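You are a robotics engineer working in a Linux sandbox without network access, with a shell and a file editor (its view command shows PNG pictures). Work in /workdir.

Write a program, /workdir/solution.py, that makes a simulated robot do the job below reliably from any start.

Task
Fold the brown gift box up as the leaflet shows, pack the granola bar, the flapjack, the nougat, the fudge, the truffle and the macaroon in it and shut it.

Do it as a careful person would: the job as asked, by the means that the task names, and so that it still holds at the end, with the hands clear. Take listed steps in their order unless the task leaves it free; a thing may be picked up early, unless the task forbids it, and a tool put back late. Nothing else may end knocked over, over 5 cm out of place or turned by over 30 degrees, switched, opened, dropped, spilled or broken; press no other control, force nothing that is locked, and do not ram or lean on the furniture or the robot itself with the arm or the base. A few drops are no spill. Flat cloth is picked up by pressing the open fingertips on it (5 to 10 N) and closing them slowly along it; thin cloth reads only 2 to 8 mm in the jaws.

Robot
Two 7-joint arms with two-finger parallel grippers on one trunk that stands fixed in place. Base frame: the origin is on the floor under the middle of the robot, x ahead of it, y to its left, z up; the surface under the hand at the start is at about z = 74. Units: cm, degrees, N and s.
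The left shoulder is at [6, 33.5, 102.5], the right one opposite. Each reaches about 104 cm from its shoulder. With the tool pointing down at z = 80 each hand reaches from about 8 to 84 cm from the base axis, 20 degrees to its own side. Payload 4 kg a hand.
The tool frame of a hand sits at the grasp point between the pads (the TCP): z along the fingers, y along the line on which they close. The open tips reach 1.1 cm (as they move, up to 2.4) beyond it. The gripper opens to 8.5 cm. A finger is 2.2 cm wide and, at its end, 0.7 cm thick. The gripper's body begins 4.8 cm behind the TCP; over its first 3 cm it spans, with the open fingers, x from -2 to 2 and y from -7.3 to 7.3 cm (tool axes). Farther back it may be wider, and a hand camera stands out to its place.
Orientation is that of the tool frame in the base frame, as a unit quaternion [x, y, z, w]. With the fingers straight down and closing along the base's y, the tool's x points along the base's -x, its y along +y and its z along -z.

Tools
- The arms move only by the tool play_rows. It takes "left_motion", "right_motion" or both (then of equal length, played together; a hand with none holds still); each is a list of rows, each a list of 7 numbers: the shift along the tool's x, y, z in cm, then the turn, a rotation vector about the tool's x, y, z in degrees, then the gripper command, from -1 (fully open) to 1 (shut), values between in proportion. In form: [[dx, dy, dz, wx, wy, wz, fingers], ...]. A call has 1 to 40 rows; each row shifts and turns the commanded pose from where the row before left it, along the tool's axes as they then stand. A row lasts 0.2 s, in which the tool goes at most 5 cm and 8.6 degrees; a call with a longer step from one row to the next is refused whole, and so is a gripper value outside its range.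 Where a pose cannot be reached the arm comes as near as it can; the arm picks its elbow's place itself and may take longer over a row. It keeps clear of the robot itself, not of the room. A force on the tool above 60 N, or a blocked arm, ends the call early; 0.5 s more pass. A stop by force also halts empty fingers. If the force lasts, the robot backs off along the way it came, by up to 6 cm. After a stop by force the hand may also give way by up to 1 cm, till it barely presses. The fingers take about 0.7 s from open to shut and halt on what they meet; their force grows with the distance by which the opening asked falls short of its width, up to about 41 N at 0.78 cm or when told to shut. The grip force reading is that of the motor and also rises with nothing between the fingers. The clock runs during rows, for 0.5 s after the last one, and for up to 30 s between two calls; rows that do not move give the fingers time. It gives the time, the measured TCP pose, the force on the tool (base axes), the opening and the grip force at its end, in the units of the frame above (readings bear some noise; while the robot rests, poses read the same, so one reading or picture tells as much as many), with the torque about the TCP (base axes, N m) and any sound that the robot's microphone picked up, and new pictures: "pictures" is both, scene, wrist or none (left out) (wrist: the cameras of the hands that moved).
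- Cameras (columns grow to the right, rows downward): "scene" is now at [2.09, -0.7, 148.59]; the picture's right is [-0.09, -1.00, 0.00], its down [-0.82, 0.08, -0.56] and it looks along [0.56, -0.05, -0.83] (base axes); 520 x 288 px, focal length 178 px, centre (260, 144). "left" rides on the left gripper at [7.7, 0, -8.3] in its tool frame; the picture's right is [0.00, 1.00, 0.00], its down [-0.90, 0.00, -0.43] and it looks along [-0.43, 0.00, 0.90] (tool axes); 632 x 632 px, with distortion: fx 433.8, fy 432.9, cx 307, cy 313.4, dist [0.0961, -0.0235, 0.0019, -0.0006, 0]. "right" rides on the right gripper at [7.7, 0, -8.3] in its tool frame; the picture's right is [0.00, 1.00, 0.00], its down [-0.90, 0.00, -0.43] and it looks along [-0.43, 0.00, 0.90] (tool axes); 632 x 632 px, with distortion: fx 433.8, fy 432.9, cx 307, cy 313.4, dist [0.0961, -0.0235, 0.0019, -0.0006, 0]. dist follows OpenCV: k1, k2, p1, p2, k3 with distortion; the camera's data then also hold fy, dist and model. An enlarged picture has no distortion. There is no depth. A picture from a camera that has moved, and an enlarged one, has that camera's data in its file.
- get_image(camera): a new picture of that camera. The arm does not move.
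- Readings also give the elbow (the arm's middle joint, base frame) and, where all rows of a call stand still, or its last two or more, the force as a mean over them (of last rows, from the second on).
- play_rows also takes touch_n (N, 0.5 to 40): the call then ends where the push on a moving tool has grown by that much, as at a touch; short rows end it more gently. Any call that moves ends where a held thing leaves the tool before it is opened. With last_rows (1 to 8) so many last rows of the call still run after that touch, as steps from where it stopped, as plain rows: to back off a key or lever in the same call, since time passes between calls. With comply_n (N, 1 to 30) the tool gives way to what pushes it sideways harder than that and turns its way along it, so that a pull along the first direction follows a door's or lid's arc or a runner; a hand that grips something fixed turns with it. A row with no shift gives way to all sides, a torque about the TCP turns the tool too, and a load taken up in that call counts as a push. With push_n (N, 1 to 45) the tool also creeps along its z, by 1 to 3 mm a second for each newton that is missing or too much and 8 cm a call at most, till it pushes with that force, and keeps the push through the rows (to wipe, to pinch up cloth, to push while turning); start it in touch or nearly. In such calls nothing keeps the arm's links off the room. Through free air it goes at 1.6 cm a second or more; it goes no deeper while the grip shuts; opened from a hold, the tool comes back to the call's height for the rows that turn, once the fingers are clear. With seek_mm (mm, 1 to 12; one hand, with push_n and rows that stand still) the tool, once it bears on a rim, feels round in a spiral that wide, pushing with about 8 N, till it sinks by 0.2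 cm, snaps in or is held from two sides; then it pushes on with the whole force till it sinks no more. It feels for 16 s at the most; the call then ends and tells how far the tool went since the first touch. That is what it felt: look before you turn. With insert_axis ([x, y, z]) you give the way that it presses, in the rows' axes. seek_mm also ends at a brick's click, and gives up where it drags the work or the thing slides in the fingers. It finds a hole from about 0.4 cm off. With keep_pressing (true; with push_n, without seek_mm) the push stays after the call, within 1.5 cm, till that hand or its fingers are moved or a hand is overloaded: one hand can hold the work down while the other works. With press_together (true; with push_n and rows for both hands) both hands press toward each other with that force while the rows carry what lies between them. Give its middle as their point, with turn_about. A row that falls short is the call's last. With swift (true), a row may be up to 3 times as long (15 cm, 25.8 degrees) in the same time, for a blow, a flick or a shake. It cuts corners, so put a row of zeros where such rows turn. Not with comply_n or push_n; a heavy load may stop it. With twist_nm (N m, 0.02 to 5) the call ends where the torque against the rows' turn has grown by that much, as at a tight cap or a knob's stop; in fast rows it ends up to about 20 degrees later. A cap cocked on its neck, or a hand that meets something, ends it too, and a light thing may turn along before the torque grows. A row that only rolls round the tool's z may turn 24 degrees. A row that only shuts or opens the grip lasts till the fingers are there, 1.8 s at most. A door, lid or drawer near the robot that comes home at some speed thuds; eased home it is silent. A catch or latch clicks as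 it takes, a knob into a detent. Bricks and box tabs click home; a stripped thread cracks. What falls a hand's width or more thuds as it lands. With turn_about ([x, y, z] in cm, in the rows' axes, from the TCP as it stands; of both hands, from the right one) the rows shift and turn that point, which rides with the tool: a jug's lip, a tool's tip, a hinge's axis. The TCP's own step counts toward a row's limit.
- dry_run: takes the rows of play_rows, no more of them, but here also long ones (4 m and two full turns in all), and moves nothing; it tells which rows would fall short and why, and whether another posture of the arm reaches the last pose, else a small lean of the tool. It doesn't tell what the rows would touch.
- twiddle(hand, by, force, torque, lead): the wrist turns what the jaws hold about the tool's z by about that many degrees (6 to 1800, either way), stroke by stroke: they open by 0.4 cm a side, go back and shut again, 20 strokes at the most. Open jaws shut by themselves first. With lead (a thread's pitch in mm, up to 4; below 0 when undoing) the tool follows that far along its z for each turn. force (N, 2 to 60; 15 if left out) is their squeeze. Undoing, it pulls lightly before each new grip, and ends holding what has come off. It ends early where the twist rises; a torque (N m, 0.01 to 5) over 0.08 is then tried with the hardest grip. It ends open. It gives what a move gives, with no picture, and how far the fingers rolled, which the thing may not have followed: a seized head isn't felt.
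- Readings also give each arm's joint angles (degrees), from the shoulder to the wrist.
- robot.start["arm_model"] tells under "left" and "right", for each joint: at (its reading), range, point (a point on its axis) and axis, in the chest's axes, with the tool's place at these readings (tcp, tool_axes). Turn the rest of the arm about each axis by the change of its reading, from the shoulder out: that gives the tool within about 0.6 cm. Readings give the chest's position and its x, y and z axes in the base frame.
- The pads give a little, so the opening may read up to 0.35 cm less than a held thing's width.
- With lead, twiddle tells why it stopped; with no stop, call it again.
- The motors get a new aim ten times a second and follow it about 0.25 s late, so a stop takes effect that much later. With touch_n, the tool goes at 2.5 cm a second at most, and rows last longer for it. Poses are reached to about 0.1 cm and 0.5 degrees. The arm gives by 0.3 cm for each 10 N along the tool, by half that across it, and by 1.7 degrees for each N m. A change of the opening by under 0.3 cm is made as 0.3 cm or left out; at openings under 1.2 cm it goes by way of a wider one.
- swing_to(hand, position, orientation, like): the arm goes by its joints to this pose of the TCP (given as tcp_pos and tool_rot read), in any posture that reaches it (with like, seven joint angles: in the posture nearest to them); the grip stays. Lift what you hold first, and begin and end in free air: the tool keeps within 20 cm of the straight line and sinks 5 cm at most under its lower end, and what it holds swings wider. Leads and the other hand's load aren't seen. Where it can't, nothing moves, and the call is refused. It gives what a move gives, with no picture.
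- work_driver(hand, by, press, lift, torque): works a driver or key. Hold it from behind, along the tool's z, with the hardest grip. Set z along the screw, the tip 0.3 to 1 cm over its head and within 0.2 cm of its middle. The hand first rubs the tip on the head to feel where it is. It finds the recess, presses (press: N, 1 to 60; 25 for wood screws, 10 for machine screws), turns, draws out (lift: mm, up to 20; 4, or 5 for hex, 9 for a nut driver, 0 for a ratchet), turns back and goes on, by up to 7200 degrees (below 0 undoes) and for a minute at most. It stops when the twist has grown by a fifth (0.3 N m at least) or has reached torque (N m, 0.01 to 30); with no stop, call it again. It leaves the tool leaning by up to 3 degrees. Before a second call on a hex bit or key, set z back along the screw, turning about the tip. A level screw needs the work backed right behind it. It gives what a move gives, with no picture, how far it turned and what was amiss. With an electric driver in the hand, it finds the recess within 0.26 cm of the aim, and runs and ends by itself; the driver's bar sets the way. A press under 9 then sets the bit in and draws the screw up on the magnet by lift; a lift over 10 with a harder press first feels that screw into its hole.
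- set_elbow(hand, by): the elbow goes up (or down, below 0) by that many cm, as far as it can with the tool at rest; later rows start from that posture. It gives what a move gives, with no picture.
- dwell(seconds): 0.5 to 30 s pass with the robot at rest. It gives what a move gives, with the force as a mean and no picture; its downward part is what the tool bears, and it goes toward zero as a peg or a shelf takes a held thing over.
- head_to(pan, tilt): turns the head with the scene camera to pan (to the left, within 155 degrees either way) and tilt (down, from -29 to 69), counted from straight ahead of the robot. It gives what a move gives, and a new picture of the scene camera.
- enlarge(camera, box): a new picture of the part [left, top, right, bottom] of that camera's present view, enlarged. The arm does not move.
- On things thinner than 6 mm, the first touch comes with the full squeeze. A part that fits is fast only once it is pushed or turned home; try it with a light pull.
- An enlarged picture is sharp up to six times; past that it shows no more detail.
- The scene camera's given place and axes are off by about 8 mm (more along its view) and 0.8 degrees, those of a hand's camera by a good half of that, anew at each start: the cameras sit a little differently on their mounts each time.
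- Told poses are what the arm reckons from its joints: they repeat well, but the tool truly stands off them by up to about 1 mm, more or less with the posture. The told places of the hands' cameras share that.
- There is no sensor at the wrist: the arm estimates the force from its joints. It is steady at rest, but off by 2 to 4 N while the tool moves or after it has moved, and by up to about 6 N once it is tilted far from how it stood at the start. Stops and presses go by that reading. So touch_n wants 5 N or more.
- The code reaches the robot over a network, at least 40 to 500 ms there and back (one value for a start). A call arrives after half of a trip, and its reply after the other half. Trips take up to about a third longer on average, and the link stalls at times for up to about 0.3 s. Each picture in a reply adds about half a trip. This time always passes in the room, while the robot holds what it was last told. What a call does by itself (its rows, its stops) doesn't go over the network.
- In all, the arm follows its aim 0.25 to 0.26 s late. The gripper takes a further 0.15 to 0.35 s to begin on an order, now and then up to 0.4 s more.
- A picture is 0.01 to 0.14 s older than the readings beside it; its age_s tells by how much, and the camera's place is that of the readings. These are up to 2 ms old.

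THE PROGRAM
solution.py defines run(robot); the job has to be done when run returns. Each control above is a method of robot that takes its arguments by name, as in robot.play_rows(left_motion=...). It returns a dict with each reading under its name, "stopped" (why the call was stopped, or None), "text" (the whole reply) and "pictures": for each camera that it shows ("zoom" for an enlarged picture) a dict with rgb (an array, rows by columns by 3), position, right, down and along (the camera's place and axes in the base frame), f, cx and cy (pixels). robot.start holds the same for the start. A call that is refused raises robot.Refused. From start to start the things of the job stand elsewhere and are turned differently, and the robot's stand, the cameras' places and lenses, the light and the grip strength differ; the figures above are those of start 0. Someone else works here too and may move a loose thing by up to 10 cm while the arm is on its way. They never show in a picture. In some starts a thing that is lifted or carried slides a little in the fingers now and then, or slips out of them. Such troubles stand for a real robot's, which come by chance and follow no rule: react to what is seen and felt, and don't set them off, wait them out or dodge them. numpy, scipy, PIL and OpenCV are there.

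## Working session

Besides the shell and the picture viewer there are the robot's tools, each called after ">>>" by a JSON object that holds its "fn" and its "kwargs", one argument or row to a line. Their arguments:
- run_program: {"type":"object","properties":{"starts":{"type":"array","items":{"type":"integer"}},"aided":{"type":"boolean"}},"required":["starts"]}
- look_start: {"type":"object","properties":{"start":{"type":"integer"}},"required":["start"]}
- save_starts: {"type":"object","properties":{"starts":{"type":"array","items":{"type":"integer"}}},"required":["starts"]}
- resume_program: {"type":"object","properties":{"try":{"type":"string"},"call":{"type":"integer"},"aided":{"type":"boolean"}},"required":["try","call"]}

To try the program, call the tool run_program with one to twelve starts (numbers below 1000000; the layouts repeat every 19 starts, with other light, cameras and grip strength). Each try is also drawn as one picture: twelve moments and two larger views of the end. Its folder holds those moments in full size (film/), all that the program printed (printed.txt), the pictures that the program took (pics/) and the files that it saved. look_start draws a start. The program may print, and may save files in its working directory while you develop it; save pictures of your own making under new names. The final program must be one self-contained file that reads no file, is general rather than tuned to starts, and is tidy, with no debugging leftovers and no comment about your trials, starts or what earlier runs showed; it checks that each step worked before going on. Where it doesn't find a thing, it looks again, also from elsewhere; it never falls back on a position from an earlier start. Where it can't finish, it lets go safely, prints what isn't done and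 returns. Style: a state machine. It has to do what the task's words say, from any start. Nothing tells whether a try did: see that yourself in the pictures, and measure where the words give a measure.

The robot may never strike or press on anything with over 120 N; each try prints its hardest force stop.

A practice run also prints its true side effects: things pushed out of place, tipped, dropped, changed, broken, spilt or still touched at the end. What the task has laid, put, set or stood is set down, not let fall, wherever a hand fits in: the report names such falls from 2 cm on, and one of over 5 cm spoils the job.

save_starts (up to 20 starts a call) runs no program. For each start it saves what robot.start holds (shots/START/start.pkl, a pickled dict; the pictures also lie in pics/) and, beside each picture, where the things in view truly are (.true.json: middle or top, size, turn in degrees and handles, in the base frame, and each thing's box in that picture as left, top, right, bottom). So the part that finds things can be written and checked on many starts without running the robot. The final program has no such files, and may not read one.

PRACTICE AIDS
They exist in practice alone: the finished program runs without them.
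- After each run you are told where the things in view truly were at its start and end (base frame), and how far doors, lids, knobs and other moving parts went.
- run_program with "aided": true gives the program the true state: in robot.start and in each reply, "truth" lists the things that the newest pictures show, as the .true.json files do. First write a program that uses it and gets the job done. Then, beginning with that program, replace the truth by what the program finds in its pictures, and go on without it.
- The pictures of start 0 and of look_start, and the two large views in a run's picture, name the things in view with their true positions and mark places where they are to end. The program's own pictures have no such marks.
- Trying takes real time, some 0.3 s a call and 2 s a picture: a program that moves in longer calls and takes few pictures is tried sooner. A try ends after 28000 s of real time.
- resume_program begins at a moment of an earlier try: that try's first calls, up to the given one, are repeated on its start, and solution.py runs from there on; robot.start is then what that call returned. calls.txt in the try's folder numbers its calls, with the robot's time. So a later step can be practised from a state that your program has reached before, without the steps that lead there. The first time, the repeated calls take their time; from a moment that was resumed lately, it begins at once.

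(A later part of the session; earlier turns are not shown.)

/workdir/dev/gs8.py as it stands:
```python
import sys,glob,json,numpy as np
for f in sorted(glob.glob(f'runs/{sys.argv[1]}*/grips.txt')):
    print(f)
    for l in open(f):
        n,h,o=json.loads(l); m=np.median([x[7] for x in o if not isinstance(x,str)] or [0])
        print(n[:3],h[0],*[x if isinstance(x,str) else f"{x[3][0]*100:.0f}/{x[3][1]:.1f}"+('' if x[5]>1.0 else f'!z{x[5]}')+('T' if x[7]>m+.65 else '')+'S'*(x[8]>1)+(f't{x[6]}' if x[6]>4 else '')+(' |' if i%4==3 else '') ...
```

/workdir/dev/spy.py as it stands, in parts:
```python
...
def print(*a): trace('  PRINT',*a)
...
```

>>> {"fn": "run_program", "kwargs": {
  "starts": [113,105,49,110,117,118],
  "aided": true
}}

```text
start 113: the program ran to its end; ended at 478 s after 283 calls; force stops 0; side effects: none; picture: runs/068_start113/film.png
truly, at the start (base frame, cm): brown gift box middle [46.6, -14.1, 74.1], turned -10.0 degrees; granola bar middle [68.0, 22.2, 74.8], turned 65.0 degrees; brown gift box inside top [46.6, -13.9, 74.3], turned -10.0 degrees; flapjack middle [70.9, 12.0, 74.9], turned 75.0 degrees; nougat middle [70.2, -4.1, 75.0], turned -85.0 degrees; fudge middle [66.7, -18.7, 75.0], turned -163.0 degrees; truffle middle [76.1, -25.3, 75.1], turned -136.0 degrees; macaroon middle [65.6, -10.9, 75.1], turned 126.0 degrees; brown gift box front wall middle [44.7, -24.5, 74.1], turned to -0.0 degrees (shut 90.0, open 0.0); brown gift box wall top middle [44.2, -27.2, 74.1], turned to -0.0 degrees (shut 90.0, open 0.0); brown gift box inner wall middle [43.8, -29.9, 74.1], turned to 0.0 degrees (shut 90.0, open 0.0); brown gift box lid flap middle [52.0, 15.6, 74.1], turned to 0.0 degrees (shut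 90.0, open 0.0); brown gift box right front ear middle [55.6, -26.6, 74.1], turned to -0.0 degrees (shut 90.0, open 0.0); brown gift box lid middle [50.3, 6.2, 74.1], turned to 0.0 degrees (shut 90.0, open 0.0); brown gift box left front ear middle [33.8, -22.7, 74.1], turned to -0.0 degrees (shut 90.0, open 0.0); brown gift box right side middle [57.5, -16.1, 74.1], turned to 0.0 degrees (shut 90.0, open 0.0)
truly, at the end (base frame, cm): brown gift box middle [46.6, -14.1, 74.1], turned -10.0 degrees; granola bar middle [68.0, 22.2, 74.8], turned 65.0 degrees; brown gift box inside top [46.6, -13.9, 74.3], turned -10.0 degrees; flapjack middle [70.9, 12.0, 74.9], turned 75.0 degrees; nougat middle [70.2, -4.1, 75.0], turned -85.0 degrees; fudge middle [66.6, -18.7, 75.0], turned -163.0 degrees; truffle middle [81.7, -27.7, 75.1], turned -125.0 degrees; macaroon middle [65.6, -10.9, 75.1], turned 126.0 degrees; brown gift box inner wall middle [43.8, -29.9, 74.1], turned to 0.0 degrees (shut 90.0, open 0.0); brown gift box wall top middle [44.2, -27.2, 74.1], turned to -0.0 degrees (shut 90.0, open 0.0); brown gift box front wall middle [44.7, -24.5, 74.1], turned to -0.0 degrees (shut 90.0, open 0.0); brown gift box right front ear middle [55.6, -26.6, 74.1], turned to -0.0 degrees (shut 90.0, open 0.0); brown gift box left front ear middle [33.8, -22.7, 74.1], turned to -0.0 degrees (shut 90.0, open 0.0); brown gift box right side middle [57.5, -16.1, 74.1], turned to 0.0 degrees (shut 90.0, open 0.0); brown gift box left side middle [35.7, -12.1, 74.1], turned to 0.0 degrees (shut 90.0, open 0.0); brown gift box lid flap middle [52.0, 15.6, 74.1], turned to 0.0 degrees (shut 90.0, open 0.0)
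truly, parts that move: brown gift box front wall turns from 90 (shut) to 0 (open) degrees: -0 at the start, -0 to -0 on the way, -0 at the end; brown gift box wall top turns from 90 (shut) to 0 (open) degrees: -0 at the start, -0 to -0 on the way, -0 at the end; brown gift box inner wall turns from 90 (shut) to 0 (open) degrees: 0 at the start, 0 to 0 on the way, 0 at the end; brown gift box lid flap turns from 90 (shut) to 0 (open) degrees: 0 at the start, 0 to 0 on the way, 0 at the end; brown gift box right front ear turns from 90 (shut) to 0 (open) degrees: -0 at the start, -0 to -0 on the way, -0 at the end; brown gift box lid turns from 90 (shut) to 0 (open) degrees: 0 at the start, 0 to 0 on the way, 0 at the end; brown gift box left front ear turns from 90 (shut) to 0 (open) degrees: -0 at the start, -0 to -0 on the way, -0 at the end; brown gift box right side turns from 90 (shut) to 0 (open) degrees: 0 at the start, 0 to 0 on the way, 0 at the end

start 105: the program ran to its end; ended at 478 s after 269 calls; force stops 0; side effects: none; picture: runs/068_start105/film.png
truly, at the start (base frame, cm): brown gift box middle [41.8, -7.4, 74.1], turned 1.0 degrees; granola bar middle [67.0, 10.8, 74.8], turned 177.0 degrees; brown gift box inside top [41.8, -7.3, 74.3], turned 1.0 degrees; flapjack middle [60.2, 11.6, 74.9], turned 103.0 degrees; nougat middle [54.3, -31.0, 75.0], turned -69.0 degrees; fudge middle [67.8, -18.8, 75.0], turned -131.0 degrees; truffle middle [60.0, -15.6, 75.1], turned -11.0 degrees; macaroon middle [65.5, -0.6, 75.1], turned -177.0 degrees; brown gift box right lid wing middle [51.3, 13.8, 74.1], turned to 0.0 degrees (shut 90.0, open 0.0); brown gift box lid middle [41.3, 13.2, 74.1], turned to 0.0 degrees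 (shut 90.0, open 0.0); brown gift box lid flap middle [41.0, 22.8, 74.1], turned to 0.0 degrees (shut 90.0, open 0.0); brown gift box right back ear middle [52.6, 3.4, 74.1], turned to 0.0 degrees (shut 90.0, open 0.0); brown gift box inner wall middle [42.2, -23.4, 74.1], turned to 0.0 degrees (shut 90.0, open 0.0); brown gift box back wall middle [41.6, 3.1, 74.1], turned to -0.0 degrees (shut 90.0, open 0.0); brown gift box wall top middle [42.2, -20.7, 74.1], turned to -0.0 degrees (shut 90.0, open 0.0); brown gift box front wall middle [42.1, -18.0, 74.1], turned to -0.0 degrees (shut 90.0, open 0.0)
truly, at the end (base frame, cm): brown gift box middle [41.8, -7.4, 74.1], turned 1.0 degrees; granola bar middle [67.0, 10.8, 74.8], turned 177.0 degrees; brown gift box inside top [41.8, -7.3, 74.3], turned 1.0 degrees; flapjack middle [60.2, 11.6, 74.9], turned 103.0 degrees; nougat middle [54.3, -31.0, 75.0], turned -69.0 degrees; fudge middle [67.7, -19.0, 75.0], turned -131.0 degrees; truffle middle [59.9, -15.8, 75.1], turned -10.0 degrees; macaroon middle [65.5, -0.6, 75.1], turned -177.0 degrees; brown gift box inner wall middle [42.2, -23.4, 74.1], turned to 0.0 degrees (shut 90.0, open 0.0); brown gift box wall top middle [42.2, -20.7, 74.1], turned to -0.0 degrees (shut 90.0, open 0.0); brown gift box front wall middle [42.1, -18.0, 74.1], turned to -0.0 degrees (shut 90.0, open 0.0); brown gift box right front ear middle [53.2, -17.9, 74.1], turned to -0.0 degrees (shut 90.0, open 0.0); brown gift box lid flap middle [41.0, 22.8, 74.1], turned to 0.0 degrees (shut 90.0, open 0.0); brown gift box left front ear middle [31.1, -18.5, 74.1], turned to -0.0 degrees (shut 90.0, open 0.0); brown gift box right lid wing middle [51.3, 13.8, 74.1], turned to 0.0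 degrees (shut 90.0, open 0.0); brown gift box lid middle [41.3, 13.2, 74.1], turned to 0.0 degrees (shut 90.0, open 0.0)
truly, parts that move: brown gift box right lid wing turns from 90 (shut) to 0 (open) degrees: 0 at the start, 0 to 0 on the way, 0 at the end; brown gift box lid turns from 90 (shut) to 0 (open) degrees: 0 at the start, 0 to 0 on the way, 0 at the end; brown gift box lid flap turns from 90 (shut) to 0 (open) degrees: 0 at the start, 0 to 0 on the way, 0 at the end; brown gift box right back ear turns from 90 (shut) to 0 (open) degrees: 0 at the start, 0 to 0 on the way, 0 at the end; brown gift box inner wall turns from 90 (shut) to 0 (open) degrees: 0 at the start, 0 to 0 on the way, 0 at the end; brown gift box back wall turns from 90 (shut) to 0 (open) degrees: -0 at the start, -0 to -0 on the way, -0 at the end; brown gift box wall top turns from 90 (shut) to 0 (open) degrees: -0 at the start, -0 to -0 on the way, -0 at the end; brown gift box front wall turns from 90 (shut) to 0 (open) degrees: -0 at the start, -0 to -0 on the way, -0 at the end

start 49: the program ran to its end; ended at 462 s after 265 calls; force stops 0; side effects: none; picture: runs/068_start49/film.png
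truly, at the start (base frame, cm): brown gift box middle [37.5, -9.6, 74.1], turned -11.0 degrees; granola bar middle [65.8, 16.6, 74.8], turned 91.0 degrees; brown gift box inside top [37.5, -9.4, 74.3], turned -11.0 degrees; flapjack middle [64.1, 7.6, 74.9], turned -141.0 degrees; nougat middle [57.6, -5.0, 75.0], turned 98.0 degrees; fudge middle [66.5, -4.3, 75.0], turned -31.0 degrees; truffle middle [64.8, -19.8, 75.1], turned -29.0 degrees; macaroon middle [57.5, -15.5, 75.1], turned -169.0 degrees; brown gift box right lid wing middle [51.2, 9.1, 74.1], turned to 0.0 degrees (shut 90.0, open 0.0); brown gift box lid middle [41.3, 10.7, 74.1], turned to 0.0 degrees (shut 90.0, open 0.0); brown gift box lid flap middle [43.0, 20.1, 74.1], turned to 0.0 degrees (shut 90.0, open 0.0); brown gift box right back ear middle [50.3, -1.3, 74.1], turned to 0.0 degrees (shut 90.0, open 0.0); brown gift box right front ear middle [46.3, -22.2, 74.1], turned to -0.0 degrees (shut 90.0, open 0.0); brown gift box back wall middle [39.4, 0.8, 74.1], turned to -0.0 degrees (shut 90.0, open 0.0); brown gift box left lid wing middle [31.5, 12.8, 74.1], turned to 0.0 degrees (shut 90.0, open 0.0); brown gift box inner wall middle [34.5, -25.3, 74.1], turned to 0.0 degrees (shut 90.0, open 0.0)
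truly, at the end (base frame, cm): brown gift box middle [37.5, -9.6, 74.1], turned -11.0 degrees; granola bar middle [65.8, 16.6, 74.8], turned 91.0 degrees; brown gift box inside top [37.5, -9.4, 74.3], turned -11.0 degrees; flapjack middle [64.1, 7.6, 74.9], turned -141.0 degrees; nougat middle [57.6, -5.0, 75.0], turned 98.0 degrees; fudge middle [66.4, -4.5, 75.0], turned -31.0 degrees; truffle middle [64.6, -20.0, 75.1], turned -31.0 degrees; macaroon middle [57.5, -15.5, 75.1], turned -169.0 degrees; brown gift box right front ear middle [46.3, -22.2, 74.1], turned to -0.0 degrees (shut 90.0, open 0.0); brown gift box inner wall middle [34.5, -25.3, 74.1], turned to 0.0 degrees (shut 90.0, open 0.0); brown gift box wall top middle [35.0, -22.7, 74.1], turned to -0.0 degrees (shut 90.0, open 0.0); brown gift box front wall middle [35.5, -20.0, 74.1], turned to -0.0 degrees (shut 90.0, open 0.0); brown gift box lid flap middle [43.0, 20.1, 74.1], turned to 0.0 degrees (shut 90.0, open 0.0); brown gift box right side middle [48.3, -11.6, 74.1], turned to 0.0 degrees (shut 90.0, open 0.0); brown gift box left front ear middle [24.6, -18.1, 74.1], turned to -0.0 degrees (shut 90.0, open 0.0); brown gift box lid middle [41.3, 10.7, 74.1], turned to 0.0 degrees (shut 90.0, open 0.0)
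truly, parts that move: brown gift box right lid wing turns from 90 (shut) to 0 (open) degrees: 0 at the start, 0 to 0 on the way, 0 at the end; brown gift box lid turns from 90 (shut) to 0 (open) degrees: 0 at the start, 0 to 0 on the way, 0 at the end; brown gift box lid flap turns from 90 (shut) to 0 (open) degrees: 0 at the start, 0 to 0 on the way, 0 at the end; brown gift box right back ear turns from 90 (shut) to 0 (open) degrees: 0 at the start, 0 to 0 on the way, 0 at the end; brown gift box right front ear turns from 90 (shut) to 0 (open) degrees: -0 at the start, -0 to -0 on the way, -0 at the end; brown gift box back wall turns from 90 (shut) to 0 (open) degrees: -0 at the start, -0 to -0 on the way, -0 at the end; brown gift box left lid wing turns from 90 (shut) to 0 (open) degrees: 0 at the start, 0 to 0 on the way, 0 at the end; brown gift box inner wall turns from 90 (shut) to 0 (open) degrees: 0 at the start, 0 to 0 on the way, 0 at the end

start 110: the program ran to its end; ended at 316 s after 180 calls; force stops 0; side effects: none; picture: runs/068_start110/film.png
truly, at the start (base frame, cm): brown gift box middle [39.6, -0.2, 74.1], turned -20.0 degrees; granola bar middle [64.2, 27.5, 74.8], turned -101.0 degrees; brown gift box inside top [39.7, 0.0, 74.3], turned -20.0 degrees; flapjack middle [64.6, 7.7, 74.9], turned -40.0 degrees; nougat middle [66.8, -4.9, 75.0], turned -16.0 degrees; fudge middle [59.7, -15.2, 75.0], turned 88.0 degrees; truffle middle [53.7, -30.6, 75.1], turned 109.0 degrees; macaroon middle [61.3, -1.1, 75.1], turned 16.0 degrees; brown gift box right front ear middle [46.4, -14.0, 74.1], turned to -0.0 degrees (shut 90.0, open 0.0); brown gift box lid middle [46.6, 19.3, 74.1], turned to 0.0 degrees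 (shut 90.0, open 0.0); brown gift box lid flap middle [49.8, 28.3, 74.1], turned to 0.0 degrees (shut 90.0, open 0.0); brown gift box inner wall middle [34.2, -15.2, 74.1], turned to 0.0 degrees (shut 90.0, open 0.0); brown gift box wall top middle [35.1, -12.7, 74.1], turned to -0.0 degrees (shut 90.0, open 0.0); brown gift box right lid wing middle [56.1, 16.1, 74.1], turned to 0.0 degrees (shut 90.0, open 0.0); brown gift box front wall middle [36.0, -10.1, 74.1], turned to -0.0 degrees (shut 90.0, open 0.0); brown gift box left lid wing middle [37.2, 22.9, 74.1], turned to 0.0 degrees (shut 90.0, open 0.0)
truly, at the end (base frame, cm): brown gift box middle [39.6, -0.2, 74.1], turned -20.0 degrees; granola bar middle [64.2, 27.5, 74.8], turned -101.0 degrees; brown gift box inside top [39.7, 0.0, 74.3], turned -20.0 degrees; flapjack middle [64.6, 7.7, 74.9], turned -40.0 degrees; nougat middle [66.8, -4.9, 75.0], turned -16.0 degrees; fudge middle [59.7, -15.2, 75.0], turned 88.0 degrees; truffle middle [53.9, -30.6, 75.1], turned 112.0 degrees; macaroon middle [61.3, -1.1, 75.1], turned 16.0 degrees; brown gift box lid flap middle [49.8, 28.3, 74.1], turned to 0.0 degrees (shut 90.0, open 0.0); brown gift box left lid wing middle [37.2, 22.9, 74.1], turned to 0.0 degrees (shut 90.0, open 0.0); brown gift box right front ear middle [46.4, -14.0, 74.1], turned to -0.0 degrees (shut 90.0, open 0.0); brown gift box lid middle [46.6, 19.3, 74.1], turned to 0.0 degrees (shut 90.0, open 0.0); brown gift box inner wall middle [34.2, -15.2, 74.1], turned to 0.0 degrees (shut 90.0, open 0.0); brown gift box wall top middle [35.1, -12.7, 74.1], turned to -0.0 degrees (shut 90.0, open 0.0); brown gift box front wall middle [36.0, -10.1, 74.1], turned to -0.0 degrees (shut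 90.0, open 0.0); brown gift box right lid wing middle [56.1, 16.1, 74.1], turned to 0.0 degrees (shut 90.0, open 0.0)
truly, parts that move: brown gift box right front ear turns from 90 (shut) to 0 (open) degrees: -0 at the start, -0 to -0 on the way, -0 at the end; brown gift box lid turns from 90 (shut) to 0 (open) degrees: 0 at the start, 0 to 0 on the way, 0 at the end; brown gift box lid flap turns from 90 (shut) to 0 (open) degrees: 0 at the start, 0 to 0 on the way, 0 at the end; brown gift box inner wall turns from 90 (shut) to 0 (open) degrees: 0 at the start, 0 to 0 on the way, 0 at the end; brown gift box wall top turns from 90 (shut) to 0 (open) degrees: -0 at the start, -0 to -0 on the way, -0 at the end; brown gift box right lid wing turns from 90 (shut) to 0 (open) degrees: 0 at the start, 0 to 0 on the way, 0 at the end; brown gift box front wall turns from 90 (shut) to 0 (open) degrees: -0 at the start, -0 to -0 on the way, -0 at the end; brown gift box left lid wing turns from 90 (shut) to 0 (open) degrees: 0 at the start, 0 to 0 on the way, 0 at the end

start 117: the program ran to its end; ended at 303 s after 175 calls; force stops 0; side effects: gift fudge broken; picture: runs/068_start117/film.png
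truly, at the start (base frame, cm): brown gift box middle [40.7, 1.6, 74.1], turned 12.0 degrees; granola bar middle [67.7, 3.7, 74.8], turned -18.0 degrees; brown gift box inside top [40.6, 1.7, 74.3], turned 12.0 degrees; flapjack middle [60.5, -1.9, 74.9], turned 47.0 degrees; nougat middle [55.9, 21.2, 75.0], turned 107.0 degrees; fudge middle [59.7, 11.0, 75.0], turned -165.0 degrees; truffle middle [61.1, -9.6, 75.1], turned -59.0 degrees; macaroon middle [64.2, -16.8, 75.1], turned 28.0 degrees; brown gift box right lid wing middle [46.0, 24.2, 74.1], turned to 0.0 degrees (shut 90.0, open 0.0); brown gift box right back ear middle [49.2, 14.2, 74.1], turned to 0.0 degrees (shut 90.0, open 0.0); brown gift box lid middle [36.2, 21.7, 74.1], turned to 0.0 degrees (shut 90.0, open 0.0); brown gift box back wall middle [38.4, 11.9, 74.1], turned to -0.0 degrees (shut 90.0, open 0.0); brown gift box lid flap middle [34.2, 31.1, 74.1], turned to 0.0 degrees (shut 90.0, open 0.0); brown gift box right side middle [51.5, 3.9, 74.1], turned to 0.0 degrees (shut 90.0, open 0.0); brown gift box inner wall middle [44.1, -14.1, 74.1], turned to 0.0 degrees (shut 90.0, open 0.0); brown gift box wall top middle [43.5, -11.5, 74.1], turned to -0.0 degrees (shut 90.0, open 0.0)
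truly, at the end (base frame, cm): brown gift box middle [40.7, 1.6, 74.1], turned 12.0 degrees; granola bar middle [67.7, 3.7, 74.8], turned -18.0 degrees; brown gift box inside top [40.6, 1.7, 74.3], turned 12.0 degrees; flapjack middle [60.5, -1.9, 74.9], turned 47.0 degrees; nougat middle [55.9, 21.2, 75.0], turned 107.0 degrees; fudge middle [59.6, 11.2, 75.0], turned -164.0 degrees; truffle middle [61.2, -9.5, 75.1], turned -58.0 degrees; macaroon middle [64.2, -16.8, 75.1], turned 28.0 degrees; brown gift box lid flap middle [34.2, 31.1, 74.1], turned to 0.0 degrees (shut 90.0, open 0.0); brown gift box right lid wing middle [46.0, 24.2, 74.1], turned to 0.0 degrees (shut 90.0, open 0.0); brown gift box inner wall middle [44.1, -14.1, 74.1], turned to 0.0 degrees (shut 90.0, open 0.0); brown gift box lid middle [36.2, 21.7, 74.1], turned to 0.0 degrees (shut 90.0, open 0.0); brown gift box wall top middle [43.5, -11.5, 74.1], turned to -0.0 degrees (shut 90.0, open 0.0); brown gift box front wall middle [42.9, -8.8, 74.1], turned to -0.0 degrees (shut 90.0, open 0.0); brown gift box left front ear middle [32.2, -11.3, 74.1], turned to -0.0 degrees (shut 90.0, open 0.0); brown gift box right back ear middle [49.2, 14.2, 74.1], turned to 0.0 degrees (shut 90.0, open 0.0)
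truly, parts that move: brown gift box right lid wing turns from 90 (shut) to 0 (open) degrees: 0 at the start, 0 to 0 on the way, 0 at the end; brown gift box right back ear turns from 90 (shut) to 0 (open) degrees: 0 at the start, 0 to 0 on the way, 0 at the end; brown gift box lid turns from 90 (shut) to 0 (open) degrees: 0 at the start, 0 to 0 on the way, 0 at the end; brown gift box back wall turns from 90 (shut) to 0 (open) degrees: -0 at the start, -0 to -0 on the way, -0 at the end; brown gift box lid flap turns from 90 (shut) to 0 (open) degrees: 0 at the start, 0 to 0 on the way, 0 at the end; brown gift box right side turns from 90 (shut) to 0 (open) degrees: 0 at the start, 0 to 0 on the way, 0 at the end; brown gift box inner wall turns from 90 (shut) to 0 (open) degrees: 0 at the start, 0 to 0 on the way, 0 at the end; brown gift box wall top turns from 90 (shut) to 0 (open) degrees: -0 at the start, -0 to -0 on the way, -0 at the end

start 118: the program ran to its end; ended at 530 s after 270 calls; force stops 0; side effects: none; picture: runs/068_start118/film.png
truly, at the start (base frame, cm): brown gift box middle [47.1, -8.3, 74.1], turned 157.0 degrees; granola bar middle [58.8, 11.8, 74.8], turned -86.0 degrees; brown gift box inside top [47.1, -8.5, 74.3], turned 157.0 degrees; flapjack middle [73.7, 13.1, 74.9], turned -173.0 degrees; nougat middle [75.4, 19.7, 75.0], turned -87.0 degrees; fudge middle [77.3, -15.0, 75.0], turned 88.0 degrees; truffle middle [69.5, -22.3, 75.1], turned 122.0 degrees; macaroon middle [74.5, -6.3, 75.1], turned -172.0 degrees; brown gift box left back ear middle [53.2, -22.3, 74.1], turned to 0.0 degrees (shut 90.0, open 0.0); brown gift box left lid wing middle [48.2, -31.5, 74.1], turned to 0.0 degrees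 (shut 90.0, open 0.0); brown gift box back wall middle [43.0, -18.0, 74.1], turned to -0.0 degrees (shut 90.0, open 0.0); brown gift box lid middle [39.0, -27.3, 74.1], turned to -0.0 degrees (shut 90.0, open 0.0); brown gift box left side middle [57.3, -12.6, 74.1], turned to -0.0 degrees (shut 90.0, open 0.0); brown gift box lid flap middle [35.3, -36.1, 74.1], turned to 0.0 degrees (shut 90.0, open 0.0); brown gift box right lid wing middle [29.7, -23.6, 74.1], turned to 0.0 degrees (shut 90.0, open 0.0); brown gift box right back ear middle [32.8, -13.6, 74.1], turned to 0.0 degrees (shut 90.0, open 0.0)
truly, at the end (base frame, cm): brown gift box middle [47.1, -8.3, 74.1], turned 157.0 degrees; granola bar middle [58.8, 11.8, 74.8], turned -86.0 degrees; brown gift box inside top [47.1, -8.5, 74.3], turned 157.0 degrees; flapjack middle [73.7, 13.1, 74.9], turned -173.0 degrees; nougat middle [75.4, 19.7, 75.0], turned -87.0 degrees; fudge middle [77.2, -15.0, 75.0], turned 88.0 degrees; truffle middle [69.4, -22.4, 75.1], turned 127.0 degrees; macaroon middle [74.5, -6.3, 75.1], turned -172.0 degrees; brown gift box left lid wing middle [48.2, -31.5, 74.1], turned to 0.0 degrees (shut 90.0, open 0.0); brown gift box lid middle [39.0, -27.3, 74.1], turned to -0.0 degrees (shut 90.0, open 0.0); brown gift box lid flap middle [35.3, -36.1, 74.1], turned to 0.0 degrees (shut 90.0, open 0.0); brown gift box left back ear middle [53.2, -22.3, 74.1], turned to 0.0 degrees (shut 90.0, open 0.0); brown gift box back wall middle [43.0, -18.0, 74.1], turned to -0.0 degrees (shut 90.0, open 0.0); brown gift box right lid wing middle [29.7, -23.6, 74.1], turned to 0.0 degrees (shut 90.0, open 0.0); brown gift box right back ear middle [32.8, -13.6, 74.1], turned to 0.0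 degrees (shut 90.0, open 0.0); brown gift box left side middle [57.3, -12.6, 74.1], turned to -0.0 degrees (shut 90.0, open 0.0)
truly, parts that move: brown gift box left back ear turns from 90 (shut) to 0 (open) degrees: 0 at the start, 0 to 0 on the way, 0 at the end; brown gift box left lid wing turns from 90 (shut) to 0 (open) degrees: 0 at the start, 0 to 0 on the way, 0 at the end; brown gift box back wall turns from 90 (shut) to 0 (open) degrees: -0 at the start, -0 to -0 on the way, -0 at the end; brown gift box lid turns from 90 (shut) to 0 (open) degrees: -0 at the start, -0 to -0 on the way, -0 at the end; brown gift box left side turns from 90 (shut) to 0 (open) degrees: -0 at the start, -0 to -0 on the way, -0 at the end; brown gift box lid flap turns from 90 (shut) to 0 (open) degrees: 0 at the start, 0 to 0 on the way, 0 at the end; brown gift box right lid wing turns from 90 (shut) to 0 (open) degrees: 0 at the start, 0 to 0 on the way, 0 at the end; brown gift box right back ear turns from 90 (shut) to 0 (open) degrees: 0 at the start, 0 to 0 on the way, 0 at the end
```

```bash
cd /workdir && cp tmp/solution_058.py solution.py; python dev/gs8.py 068; tail -n 3 runs/068*/log.txt | cut -c1-200
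```

```text
runs/068_start105/grips.txt
fud r 7/1.6 7/0.1 3/1.2 3/1.1 | 8/0.8 8/0.6 1/1.5 4/1.2 | 5/1.0 2/1.7 5/0.9 5/0.9 | 3/2.4 6/1.5 6/1.2 3/1.9 | 7/1.5 7/0.8 4/1.4 7/1.1 |
tru r 6/0.6 6/0.6 6/0.7 6/0.1 | 1/0.8 1/1.2 7/0.8 7/0.8 | 2/1.4 2/0.8 2/0.6 8/0.6 | -0/1.6 3/1.2 3/0.5 9/0.5 | 1/1.3 4/1.2 4/0.6 10/0.7 |
runs/068_start110/grips.txt
fud r 7/1.0 4/1.8 4/0.4 7/0.5 | 5/0.8 5/1.3 8/1.3 2/0.9 | 6/0.8 9/0.4 3/1.3 6/0.4 | 10/0.4 7/1.1 7/1.1 10/1.2 | 5/1.3 8/1.1 5/1.9 8/1.0 |
tru r 0/0.9 3/0.7 3/0.0 3/0.4 | 1/1.3 stopped in row 8 (right hand): the arm was blocked (upper arm on something outside); the commanded pose is now the measured one
runs/068_start113/grips.txt
fud r 3/0.7 6/0.1 6/0.1 3/1.4 | 4/1.4 7/1.1 7/1.0 1/1.9 | 5/1.2 8/0.6 2/1.5 5/0.6 | 6/1.0 3/2.2 6/1.2 6/0.9 | 4/1.8 7/1.5 7/1.0 4/1.7 |
tru r 5/0.9 5/0.4!z0.0 5/0.3!z0.0 5/0.1!z0.0 | 3/0.3 3/0.8 6/0.2 6/0.5 | 7/0.1!z0.0 4/1.1 4/0.7 4/0.1 | 5/0.1!z0.0T -1/0.9 5/1.3 5/0.1 | 6/0.2!z0.0 9/0.7 6/0.4 6/0.1!z0.0 |
runs/068_start117/grips.txt
fud l 2/0.6 2/0.4 6/0.4 -1/1.6 | 3/1.6 3/0.8 7/0.9 -0/1.5 | 4/1.6 8/1.4 8/0.8 1/1.7 | 5/1.7 9/0.8 2/2.4 2/0.1!z0.0T | -1/0.0!z0.0 -1/0.1!z0.0 -1/0.1!z0.0 -1/0.1!z0.0 |
tru r 5/0.6 5/0.5 5/0.6 5/0.8 | stopped in row 7 (right hand): the arm was blocked (upper arm on something outside); the commanded pose is now the measured one
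runs/068_start118/grips.txt
fud r 4/1.4 4/1.4 7/0.7 7/0.2 | 5/1.3 5/1.2 8/0.9 8/0.5 | 3/1.4 6/0.7 6/0.8 3/1.7 | 7/0.9 7/1.0 4/2.2 7/1.6 | 8/0.9 5/1.7 8/0.9 8/1.0 |
tru r 3/0.8 6/0.7 6/0.5 6/0.2 | 4/1.1 4/1.0 4/0.5 7/0.8 | 8/0.5 5/1.3 5/1.3 8/1.2 | 9/0.3 -1/1.4 6/1.1 6/0.6 | 7/0.0 10/1.1 7/1.1 7/0.9 |
runs/068_start49/grips.txt
fud r 3/1.0T 8/0.3 3/1.6 8/0.9 | 9/0.7 4/1.7 4/0.7 9/0.3 | 2/1.5 5/0.3 10/0.8 5/1.0 | 11/0.7 3/1.5 6/0.4 11/0.4 | 7/1.4 7/1.2 4/1.2 7/0.6 |
tru r 5/0.3!z0.0 0/1.1 5/0.5 5/0.6 | 6/0.4 1/0.8 6/0.5 6/0.8 | 2/1.2 2/0.8 7/0.1 2/1.1 | 8/0.1 8/0.5 3/1.3 3/0.7 | 9/0.4 4/1.8 4/1.1 9/0.3 |
==> runs/068_start105/log.txt <==
   see 8 [43.3 -7.4  1. ] err [ 1.43  0.01 -0.47]  | things 6
  PRINT The box is folded, packed and shut.
END 269 478 

==> runs/068_start110/log.txt <==
   TEXT 176 stopped in row 8 (right hand): the arm was blocked (upper arm on something outside); the commanded pose is now the measured one
  PRINT The box is folded, packed and shut.
END 180 316 

==> runs/068_start113/log.txt <==
   see 8 [ 45.8 -13.2 -10.1] err [-0.85  0.89  0.13]  | things 6
  PRINT The box is folded, packed and shut.
END 283 478 

==> runs/068_start117/log.txt <==
   TEXT 175 the right upper arm leant on something, up to 12 N
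  PRINT The box is folded, packed and shut.
END 175 303 

==> runs/068_start118/log.txt <==
   see 8 [ 46.8  -9.5 -24. ] err [-0.35 -1.22 -0.84]  | things 6
  PRINT The box is folded, packed and shut.
END 270 530 

==> runs/068_start49/log.txt <==
   see 8 [ 36.6  -8.8 -11.3] err [-0.89  0.74 -0.6 ]  | things 6
  PRINT The box is folded, packed and shut.
END 265 462 
```

```bash
cd /workdir; cmp tmp/solution_058.py solution.py && echo same; sed -n 1,95p sol/d_view.py; sed -n 84,113p sol/g_eyes.py; grep -c STOP runs/068*/moves.txt; grep -h "check_packed" runs/05[0-6]*/log.txt | grep -E "fudge|truffle" | head -20
```

```text
same
# ---------------------------------------------------------------------------------- pictures

def tones(rgb):
    """Per pixel: a redness that shadows hardly change, yellowness, and brightness, as logarithms."""
    red, green, blue = cv2.split(np.log(cv2.GaussianBlur(np.float32(rgb), (0, 0), 0.8) + 4))
    return np.dstack([red - green - 0.35 * (green - blue), green - blue, green])


def read_at(image, pixels, outside=0.0):
    return ndimage.map_coordinates(np.float32(image), [pixels[..., 1], pixels[..., 0]], order=1, cval=outside)


class Camera:
    """What is learned about a camera: how far off its mount is, and how the table looks in it."""

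    def __init__(self):
        self.mount = np.zeros(6)
        self.samples, self.table_tone = [], None

    def learn(self, tone):
        """Takes the lit table's tone from the first few pictures: it is the least red of the bright things."""
        if len(self.samples) < 4:
            self.samples.append(tone[::4, ::4].reshape(-1, 3))
            seen = np.vstack(self.samples)
            seen = seen[seen[:, 2] > np.percentile(seen[:, 2], 90) - 0.9]
            table = seen[seen[:, 0] < np.percentile(seen[:, 0], 8) + 0.05]
            self.table_tone = np.median(table[table[:, 2] > np.percentile(table[:, 2], 92) - 0.22], axis=0)


class View:
    """A picture, with its colours counted from the table's."""

    def __init__(self, picture, camera, hidden=()):
        self.picture, self.camera = picture, camera
        self.shape = picture["rgb"].shape[:2]
        self.remount(camera.mount)
        tone = tones(picture["rgb"])
        camera.learn(tone)
        self.red, self.yellow, self.light = cv2.split(np.float32(tone - camera.table_tone))
        self.open = ~self._covered(hidden)
        self.table = self.open & (self.red < 0.06) & (self.red > -0.15) & (self.light > -1.3)
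        self.card = self.open & (self.red > 0.1) & (self.red < 0.27) & (self.yellow > 0.07) & (self.light > -1.6)

    def remount(self, mount):
        axes = np.column_stack([self.picture[key] for key in ("right", "down", "along")])
        self.eye = np.array(self.picture["position"]) + axes @ mount[:3]
        self.axes = axes @ rotation(mount[3:])

    def project(self, points):
        lens = self.picture
        seen = (points - self.eye) @ self.axes
        x, y = np.moveaxis(np.clip(seen[..., :2] / np.maximum(seen[..., 2:], 1e-3), -1.6, 1.6), -1, 0)
        if lens.get("dist") is None:
            return np.stack([lens["cx"] + lens["f"] * x, lens["cy"] + lens["f"] * y], -1) - 0.5
        k1, k2, p1, p2, k3 = lens["dist"]
        r = x * x + y * y
        gain = 1 + r * (k1 + r * (k2 + r * k3))
        x, y = x * gain + 2 * p1 * x * y + p2 * (r + 2 * x * x), y * gain + p1 * (r + 2 * y * y) + 2 * p2 * x * y
        return np.stack([lens["cx"] + lens["f"] * x, lens["cy"] + lens["fy"] * y], -1)

    def pixels_per_cm(self, points):
        return self.picture["f"] / np.maximum((points - self.eye) @ self.axes[:, 2], 1.0)

    def _covered(self, balls):
        mask = np.zeros(self.shape, np.uint8)
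        for *centre, radius in balls:
            if (centre - self.eye) @ self.axes[:, 2] > 3 * radius:
                paint(mask, [self.project(centre + radius * BALL)])
        return mask > 0

    def silhouette(self, frame, solids):
        return paint(np.zeros(self.shape, np.uint8), [self.project(frame.world(solid)) for solid in solids])

    def cast(self, points):
        """Where on the table top the points appear to lie."""
        rays = points - self.eye
        return (self.eye + rays * (TABLE_HEIGHT - self.eye[2]) / rays[..., 2:])[..., :2]

    def plan(self, image, xs, ys):
        """The image laid out on the table top, with rows at xs and columns at ys."""
        return read_at(image, self.project(np.dstack(np.broadcast_arrays(xs[:, None], ys, TABLE_HEIGHT))))

    def match(self, evidence, frame, solids, reach, turns, cell):
        """The frame near a guess where the solids cover most evidence, and the share they cover."""
        size = max(np.linalg.norm(self.cast(frame.world(s)) - frame.origin[:2], axis=1).max() for s in solids)
        half, shifts = int(1.25 * size / cell), int(reach / cell)
        steps = cell * np.arange(-half - shifts, half + shifts + 1)
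        plan = self.plan(evidence, frame.origin[0] + steps, frame.origin[1] + steps)
        fits = []
        for by in turns:
            turned = frame.moved((0, 0, by))
            outlines = [(self.cast(turned.world(s)) - frame.origin[:2])[:, ::-1] / cell + half for s in solids]
            stencil = np.float32(paint(np.zeros((2 * half + 1,) * 2, np.uint8), outlines))
            _, score, _, (column, row) = cv2.minMaxLoc(cv2.matchTemplate(plan, stencil, cv2.TM_CCORR))
            fits.append((score, score / stencil.sum(), turned.moved(((row - shifts) * cell, (column - shifts) * cell, 0))))
        """With a hand about to touch: brings the box's place up to date, unless it has been moved."""
        before = self.box
        points = self.box_points()
        view = self.zoom(before.world(points), 2)
        self._refit(view)
        shift = np.linalg.norm(self.box.world(points) - before.world(points), axis=1).mean()
        if shift > tolerance or missing_card(view, self.box, self.angles) > 8:
            raise Setback("the box has moved")

    def unpacked(self):
        return [name for name in SWEETS if name not in self.packed]

    def bodies(self, but):
        """Points on all other sweets whose places are known."""
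        places = {**self.sweets, **{name: self.box.at(*spot) for name, spot in self.packed.items()}}
        return [place.world(body_of(SWEETS[name])) for name, place in places.items() if name != but]

    def find_sweets(self, names):
        """Takes a close look at each small thing on the table. Gives the middles of those it cannot name."""
        fits, unnamed, view = [], [], None
        for lump in self.clutter:
            middle = lump.mean(axis=0)
            if view is None or read_at(np.ones(view.shape), view.project(middle + 5 * BALL)).min() < 0.5:
                view = self.zoom(lump, 4)
            found = name_sweets(view, names, self.things_in(view), Frame(*middle[:2]), np.ptp(lump, axis=0).max() / 2)
            fits += found
            unnamed += [] if found else [middle]
        self.sweets = {name: place for _, name, place in sorted(fits, key=lambda fit: fit[0])}
        return unnamed

runs/068_start105/moves.txt:0
runs/068_start110/moves.txt:1
runs/068_start113/moves.txt:0
runs/068_start117/moves.txt:3
runs/068_start118/moves.txt:0
runs/068_start49/moves.txt:0
```

```bash
cd /workdir && cat dev/ed.py | head -20; grep -n "class Worker" -A48 sol/h_folding.py; python - <<'E'
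import json
for l in open('runs/068_start113/grips.txt'):
    n,h,o=json.loads(l)
    if n=='truffle':
        for x in o: print(x)
E
cat dev/x2.py
```

```text
def sub(f,old,new):
    f='/workdir/'+f; s=open(f).read(); assert s.count(old)==1,(s.count(old),old[:60]); open(f,'w').write(s.replace(old,new))
def between(f,a,b,new):
    f='/workdir/'+f; s=open(f).read(); assert s.count(a)==1,(s.count(a),a); i=s.index(a); j=s.index(b,i+1) if b else len(s); open(f,'w').write(s[:i]+new+s[j:])
3:class Worker:
4-    """Takes the hands to and from their work, over whatever stands of the box."""
5-
6-    def __init__(self, arms, scene):
7-        self.arms, self.scene = arms, scene
8-
9-    def clear_height(self, hand, goal):
10-        """A height of the tips at which the hand passes over the box on its way."""
11-        way = np.linspace(tip_of(self.arms.aim[hand]), tip_of(goal), 20)[:, :2]
12-        points = self.scene.box_points()
13-        near = cKDTree(way).query(self.scene.box.world(points)[:, :2])[0] < 8
14-        return max([WALL, *points[near, 2]]) + 2.5
15-
16-    def go(self, hand, goal):
17-        self.arms.move(hand, self.arms.route(hand, goal, self.clear_height(hand, goal)))
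18-
19-    def withdraw(self):
20-        """Takes the hands home together; but one by one and higher up if they are stopped on the way,
21-        or if the right elbow has swung out toward the wall."""
22-        with suppress(Setback):
23-            if self.arms.reading["right_elbow"][1] > SHOULDER["right"][1] + 2:
24-                return self.arms.go_home({hand: self.clear_height(hand, Arms.HOME[hand]) for hand in HANDS})
25-        for hand in sorted(HANDS, key=lambda hand: -height_of(self.arms.aim[hand])):
26-            with suppress(Setback):
27-                self.arms.move(hand, [raised(self.arms.aim[hand], 28)])
28-            self.arms.swing_home(hand)
29-
30-
31-class Folder(Worker):
32-    """The moves that fold and shut the box. One hand works from its front, the other from the lid's side."""
33-
34-    def __init__(self, arms, scene):
35-        super().__init__(arms, scene)
36-        self.front, self.back = ("right", "left")[::scene.box.side]
37-        self.pried = Counter()
38-
39-    def pose(self, *args, **kwargs):
40-        return self.scene.box.pose(*args, **kwargs)
41-
42-    def lag(self, hand):
43-        return self.arms.lag(hand) @ self.scene.box.axes
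44-
45-    def own_side(self, hand):
46-        return Y if hand == self.back else -Y
47-
48-    def approach(self, hand, goal):
49-        """Goes to just above a pose, makes sure of the box, and lowers the hand onto the pose."""
50-        height = self.clear_height(hand, goal())
51-        self.go(hand, raised(goal(), height))
[0.07, -32, 1.3, [0.05, 0.9], [0.05, 0.3], 1.1, 0, 1.6, 1]
[0.07, -20, 2.4, [0.05, 0.4], [0.05, 0.2], 0.0, 0, 1.8, 1]
[0.07, -32, 2.4, [0.05, 0.3], [0.05, 0.0], 0.0, 0, 1.6, 1]
[0.07, -32, 1.3, [0.05, 0.1], [0.05, 0.1], 0.0, 0, 1.8, 1]
[0.08, -32, 1.3, [0.03, 0.3], [0.03, 1.2], 1.2, 0, 1.6, 1]
[0.08, -32, 1.3, [0.03, 0.8], [0.03, 0.3], 1.2, 0, 1.6, 1]
[0.08, -20, 1.3, [0.06, 0.2], [0.06, 0.2], 1.2, 0, 1.6, 1]
[0.08, -20, 2.4, [0.06, 0.5], [0.06, 0.3], 1.2, 0, 1.6, 1]
[0.09, -32, 1.3, [0.07, 0.1], [0.07, 0.1], 0.0, 0, 1.6, 1]
[0.09, -32, 2.4, [0.04, 1.1], [0.04, 1.6], 1.2, 0, 1.8, 1]
[0.09, -32, 2.4, [0.04, 0.7], [0.04, 0.7], 1.2, 0, 1.6, 1]
[0.09, -32, 2.4, [0.04, 0.1], [0.04, 0.8], 1.2, 0, 1.6, 1]
[0.1, -32, 1.3, [0.05, 0.1], [0.05, 0.0], 0.0, 0, 2.4, 1]
[0.1, -32, 2.4, [-0.01, 0.9], [-0.01, 1.0], 1.1, 0, 1.6, 1]
[0.1, -20, 1.3, [0.05, 1.3], [0.05, 0.5], 1.2, 0, 1.6, 1]
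[0.1, -32, 2.4, [0.05, 0.1], [0.05, 0.6], 1.2, 0, 1.8, 1]
[0.11, -20, 2.4, [0.06, 0.2], [0.06, 0.0], 0.0, 0, 1.8, 1]
[0.11, -20, 2.4, [0.09, 0.7], [0.06, 0.9], 1.2, 0, 1.6, 1]
[0.11, -32, 1.3, [0.06, 0.4], [0.06, 0.3], 1.1, 1, 1.7, 1]
[0.11, -32, 1.3, [0.06, 0.1], [0.06, 0.1], 0.0, 0, 1.8, 1]
def prepare():
    old=JOB.states
    JOB.states=lambda: [s for s in old() if s.name=='cameras' or s.name in SWEETS]
    Job.TRIES=3; Job.better_place=lambda *a:None
```

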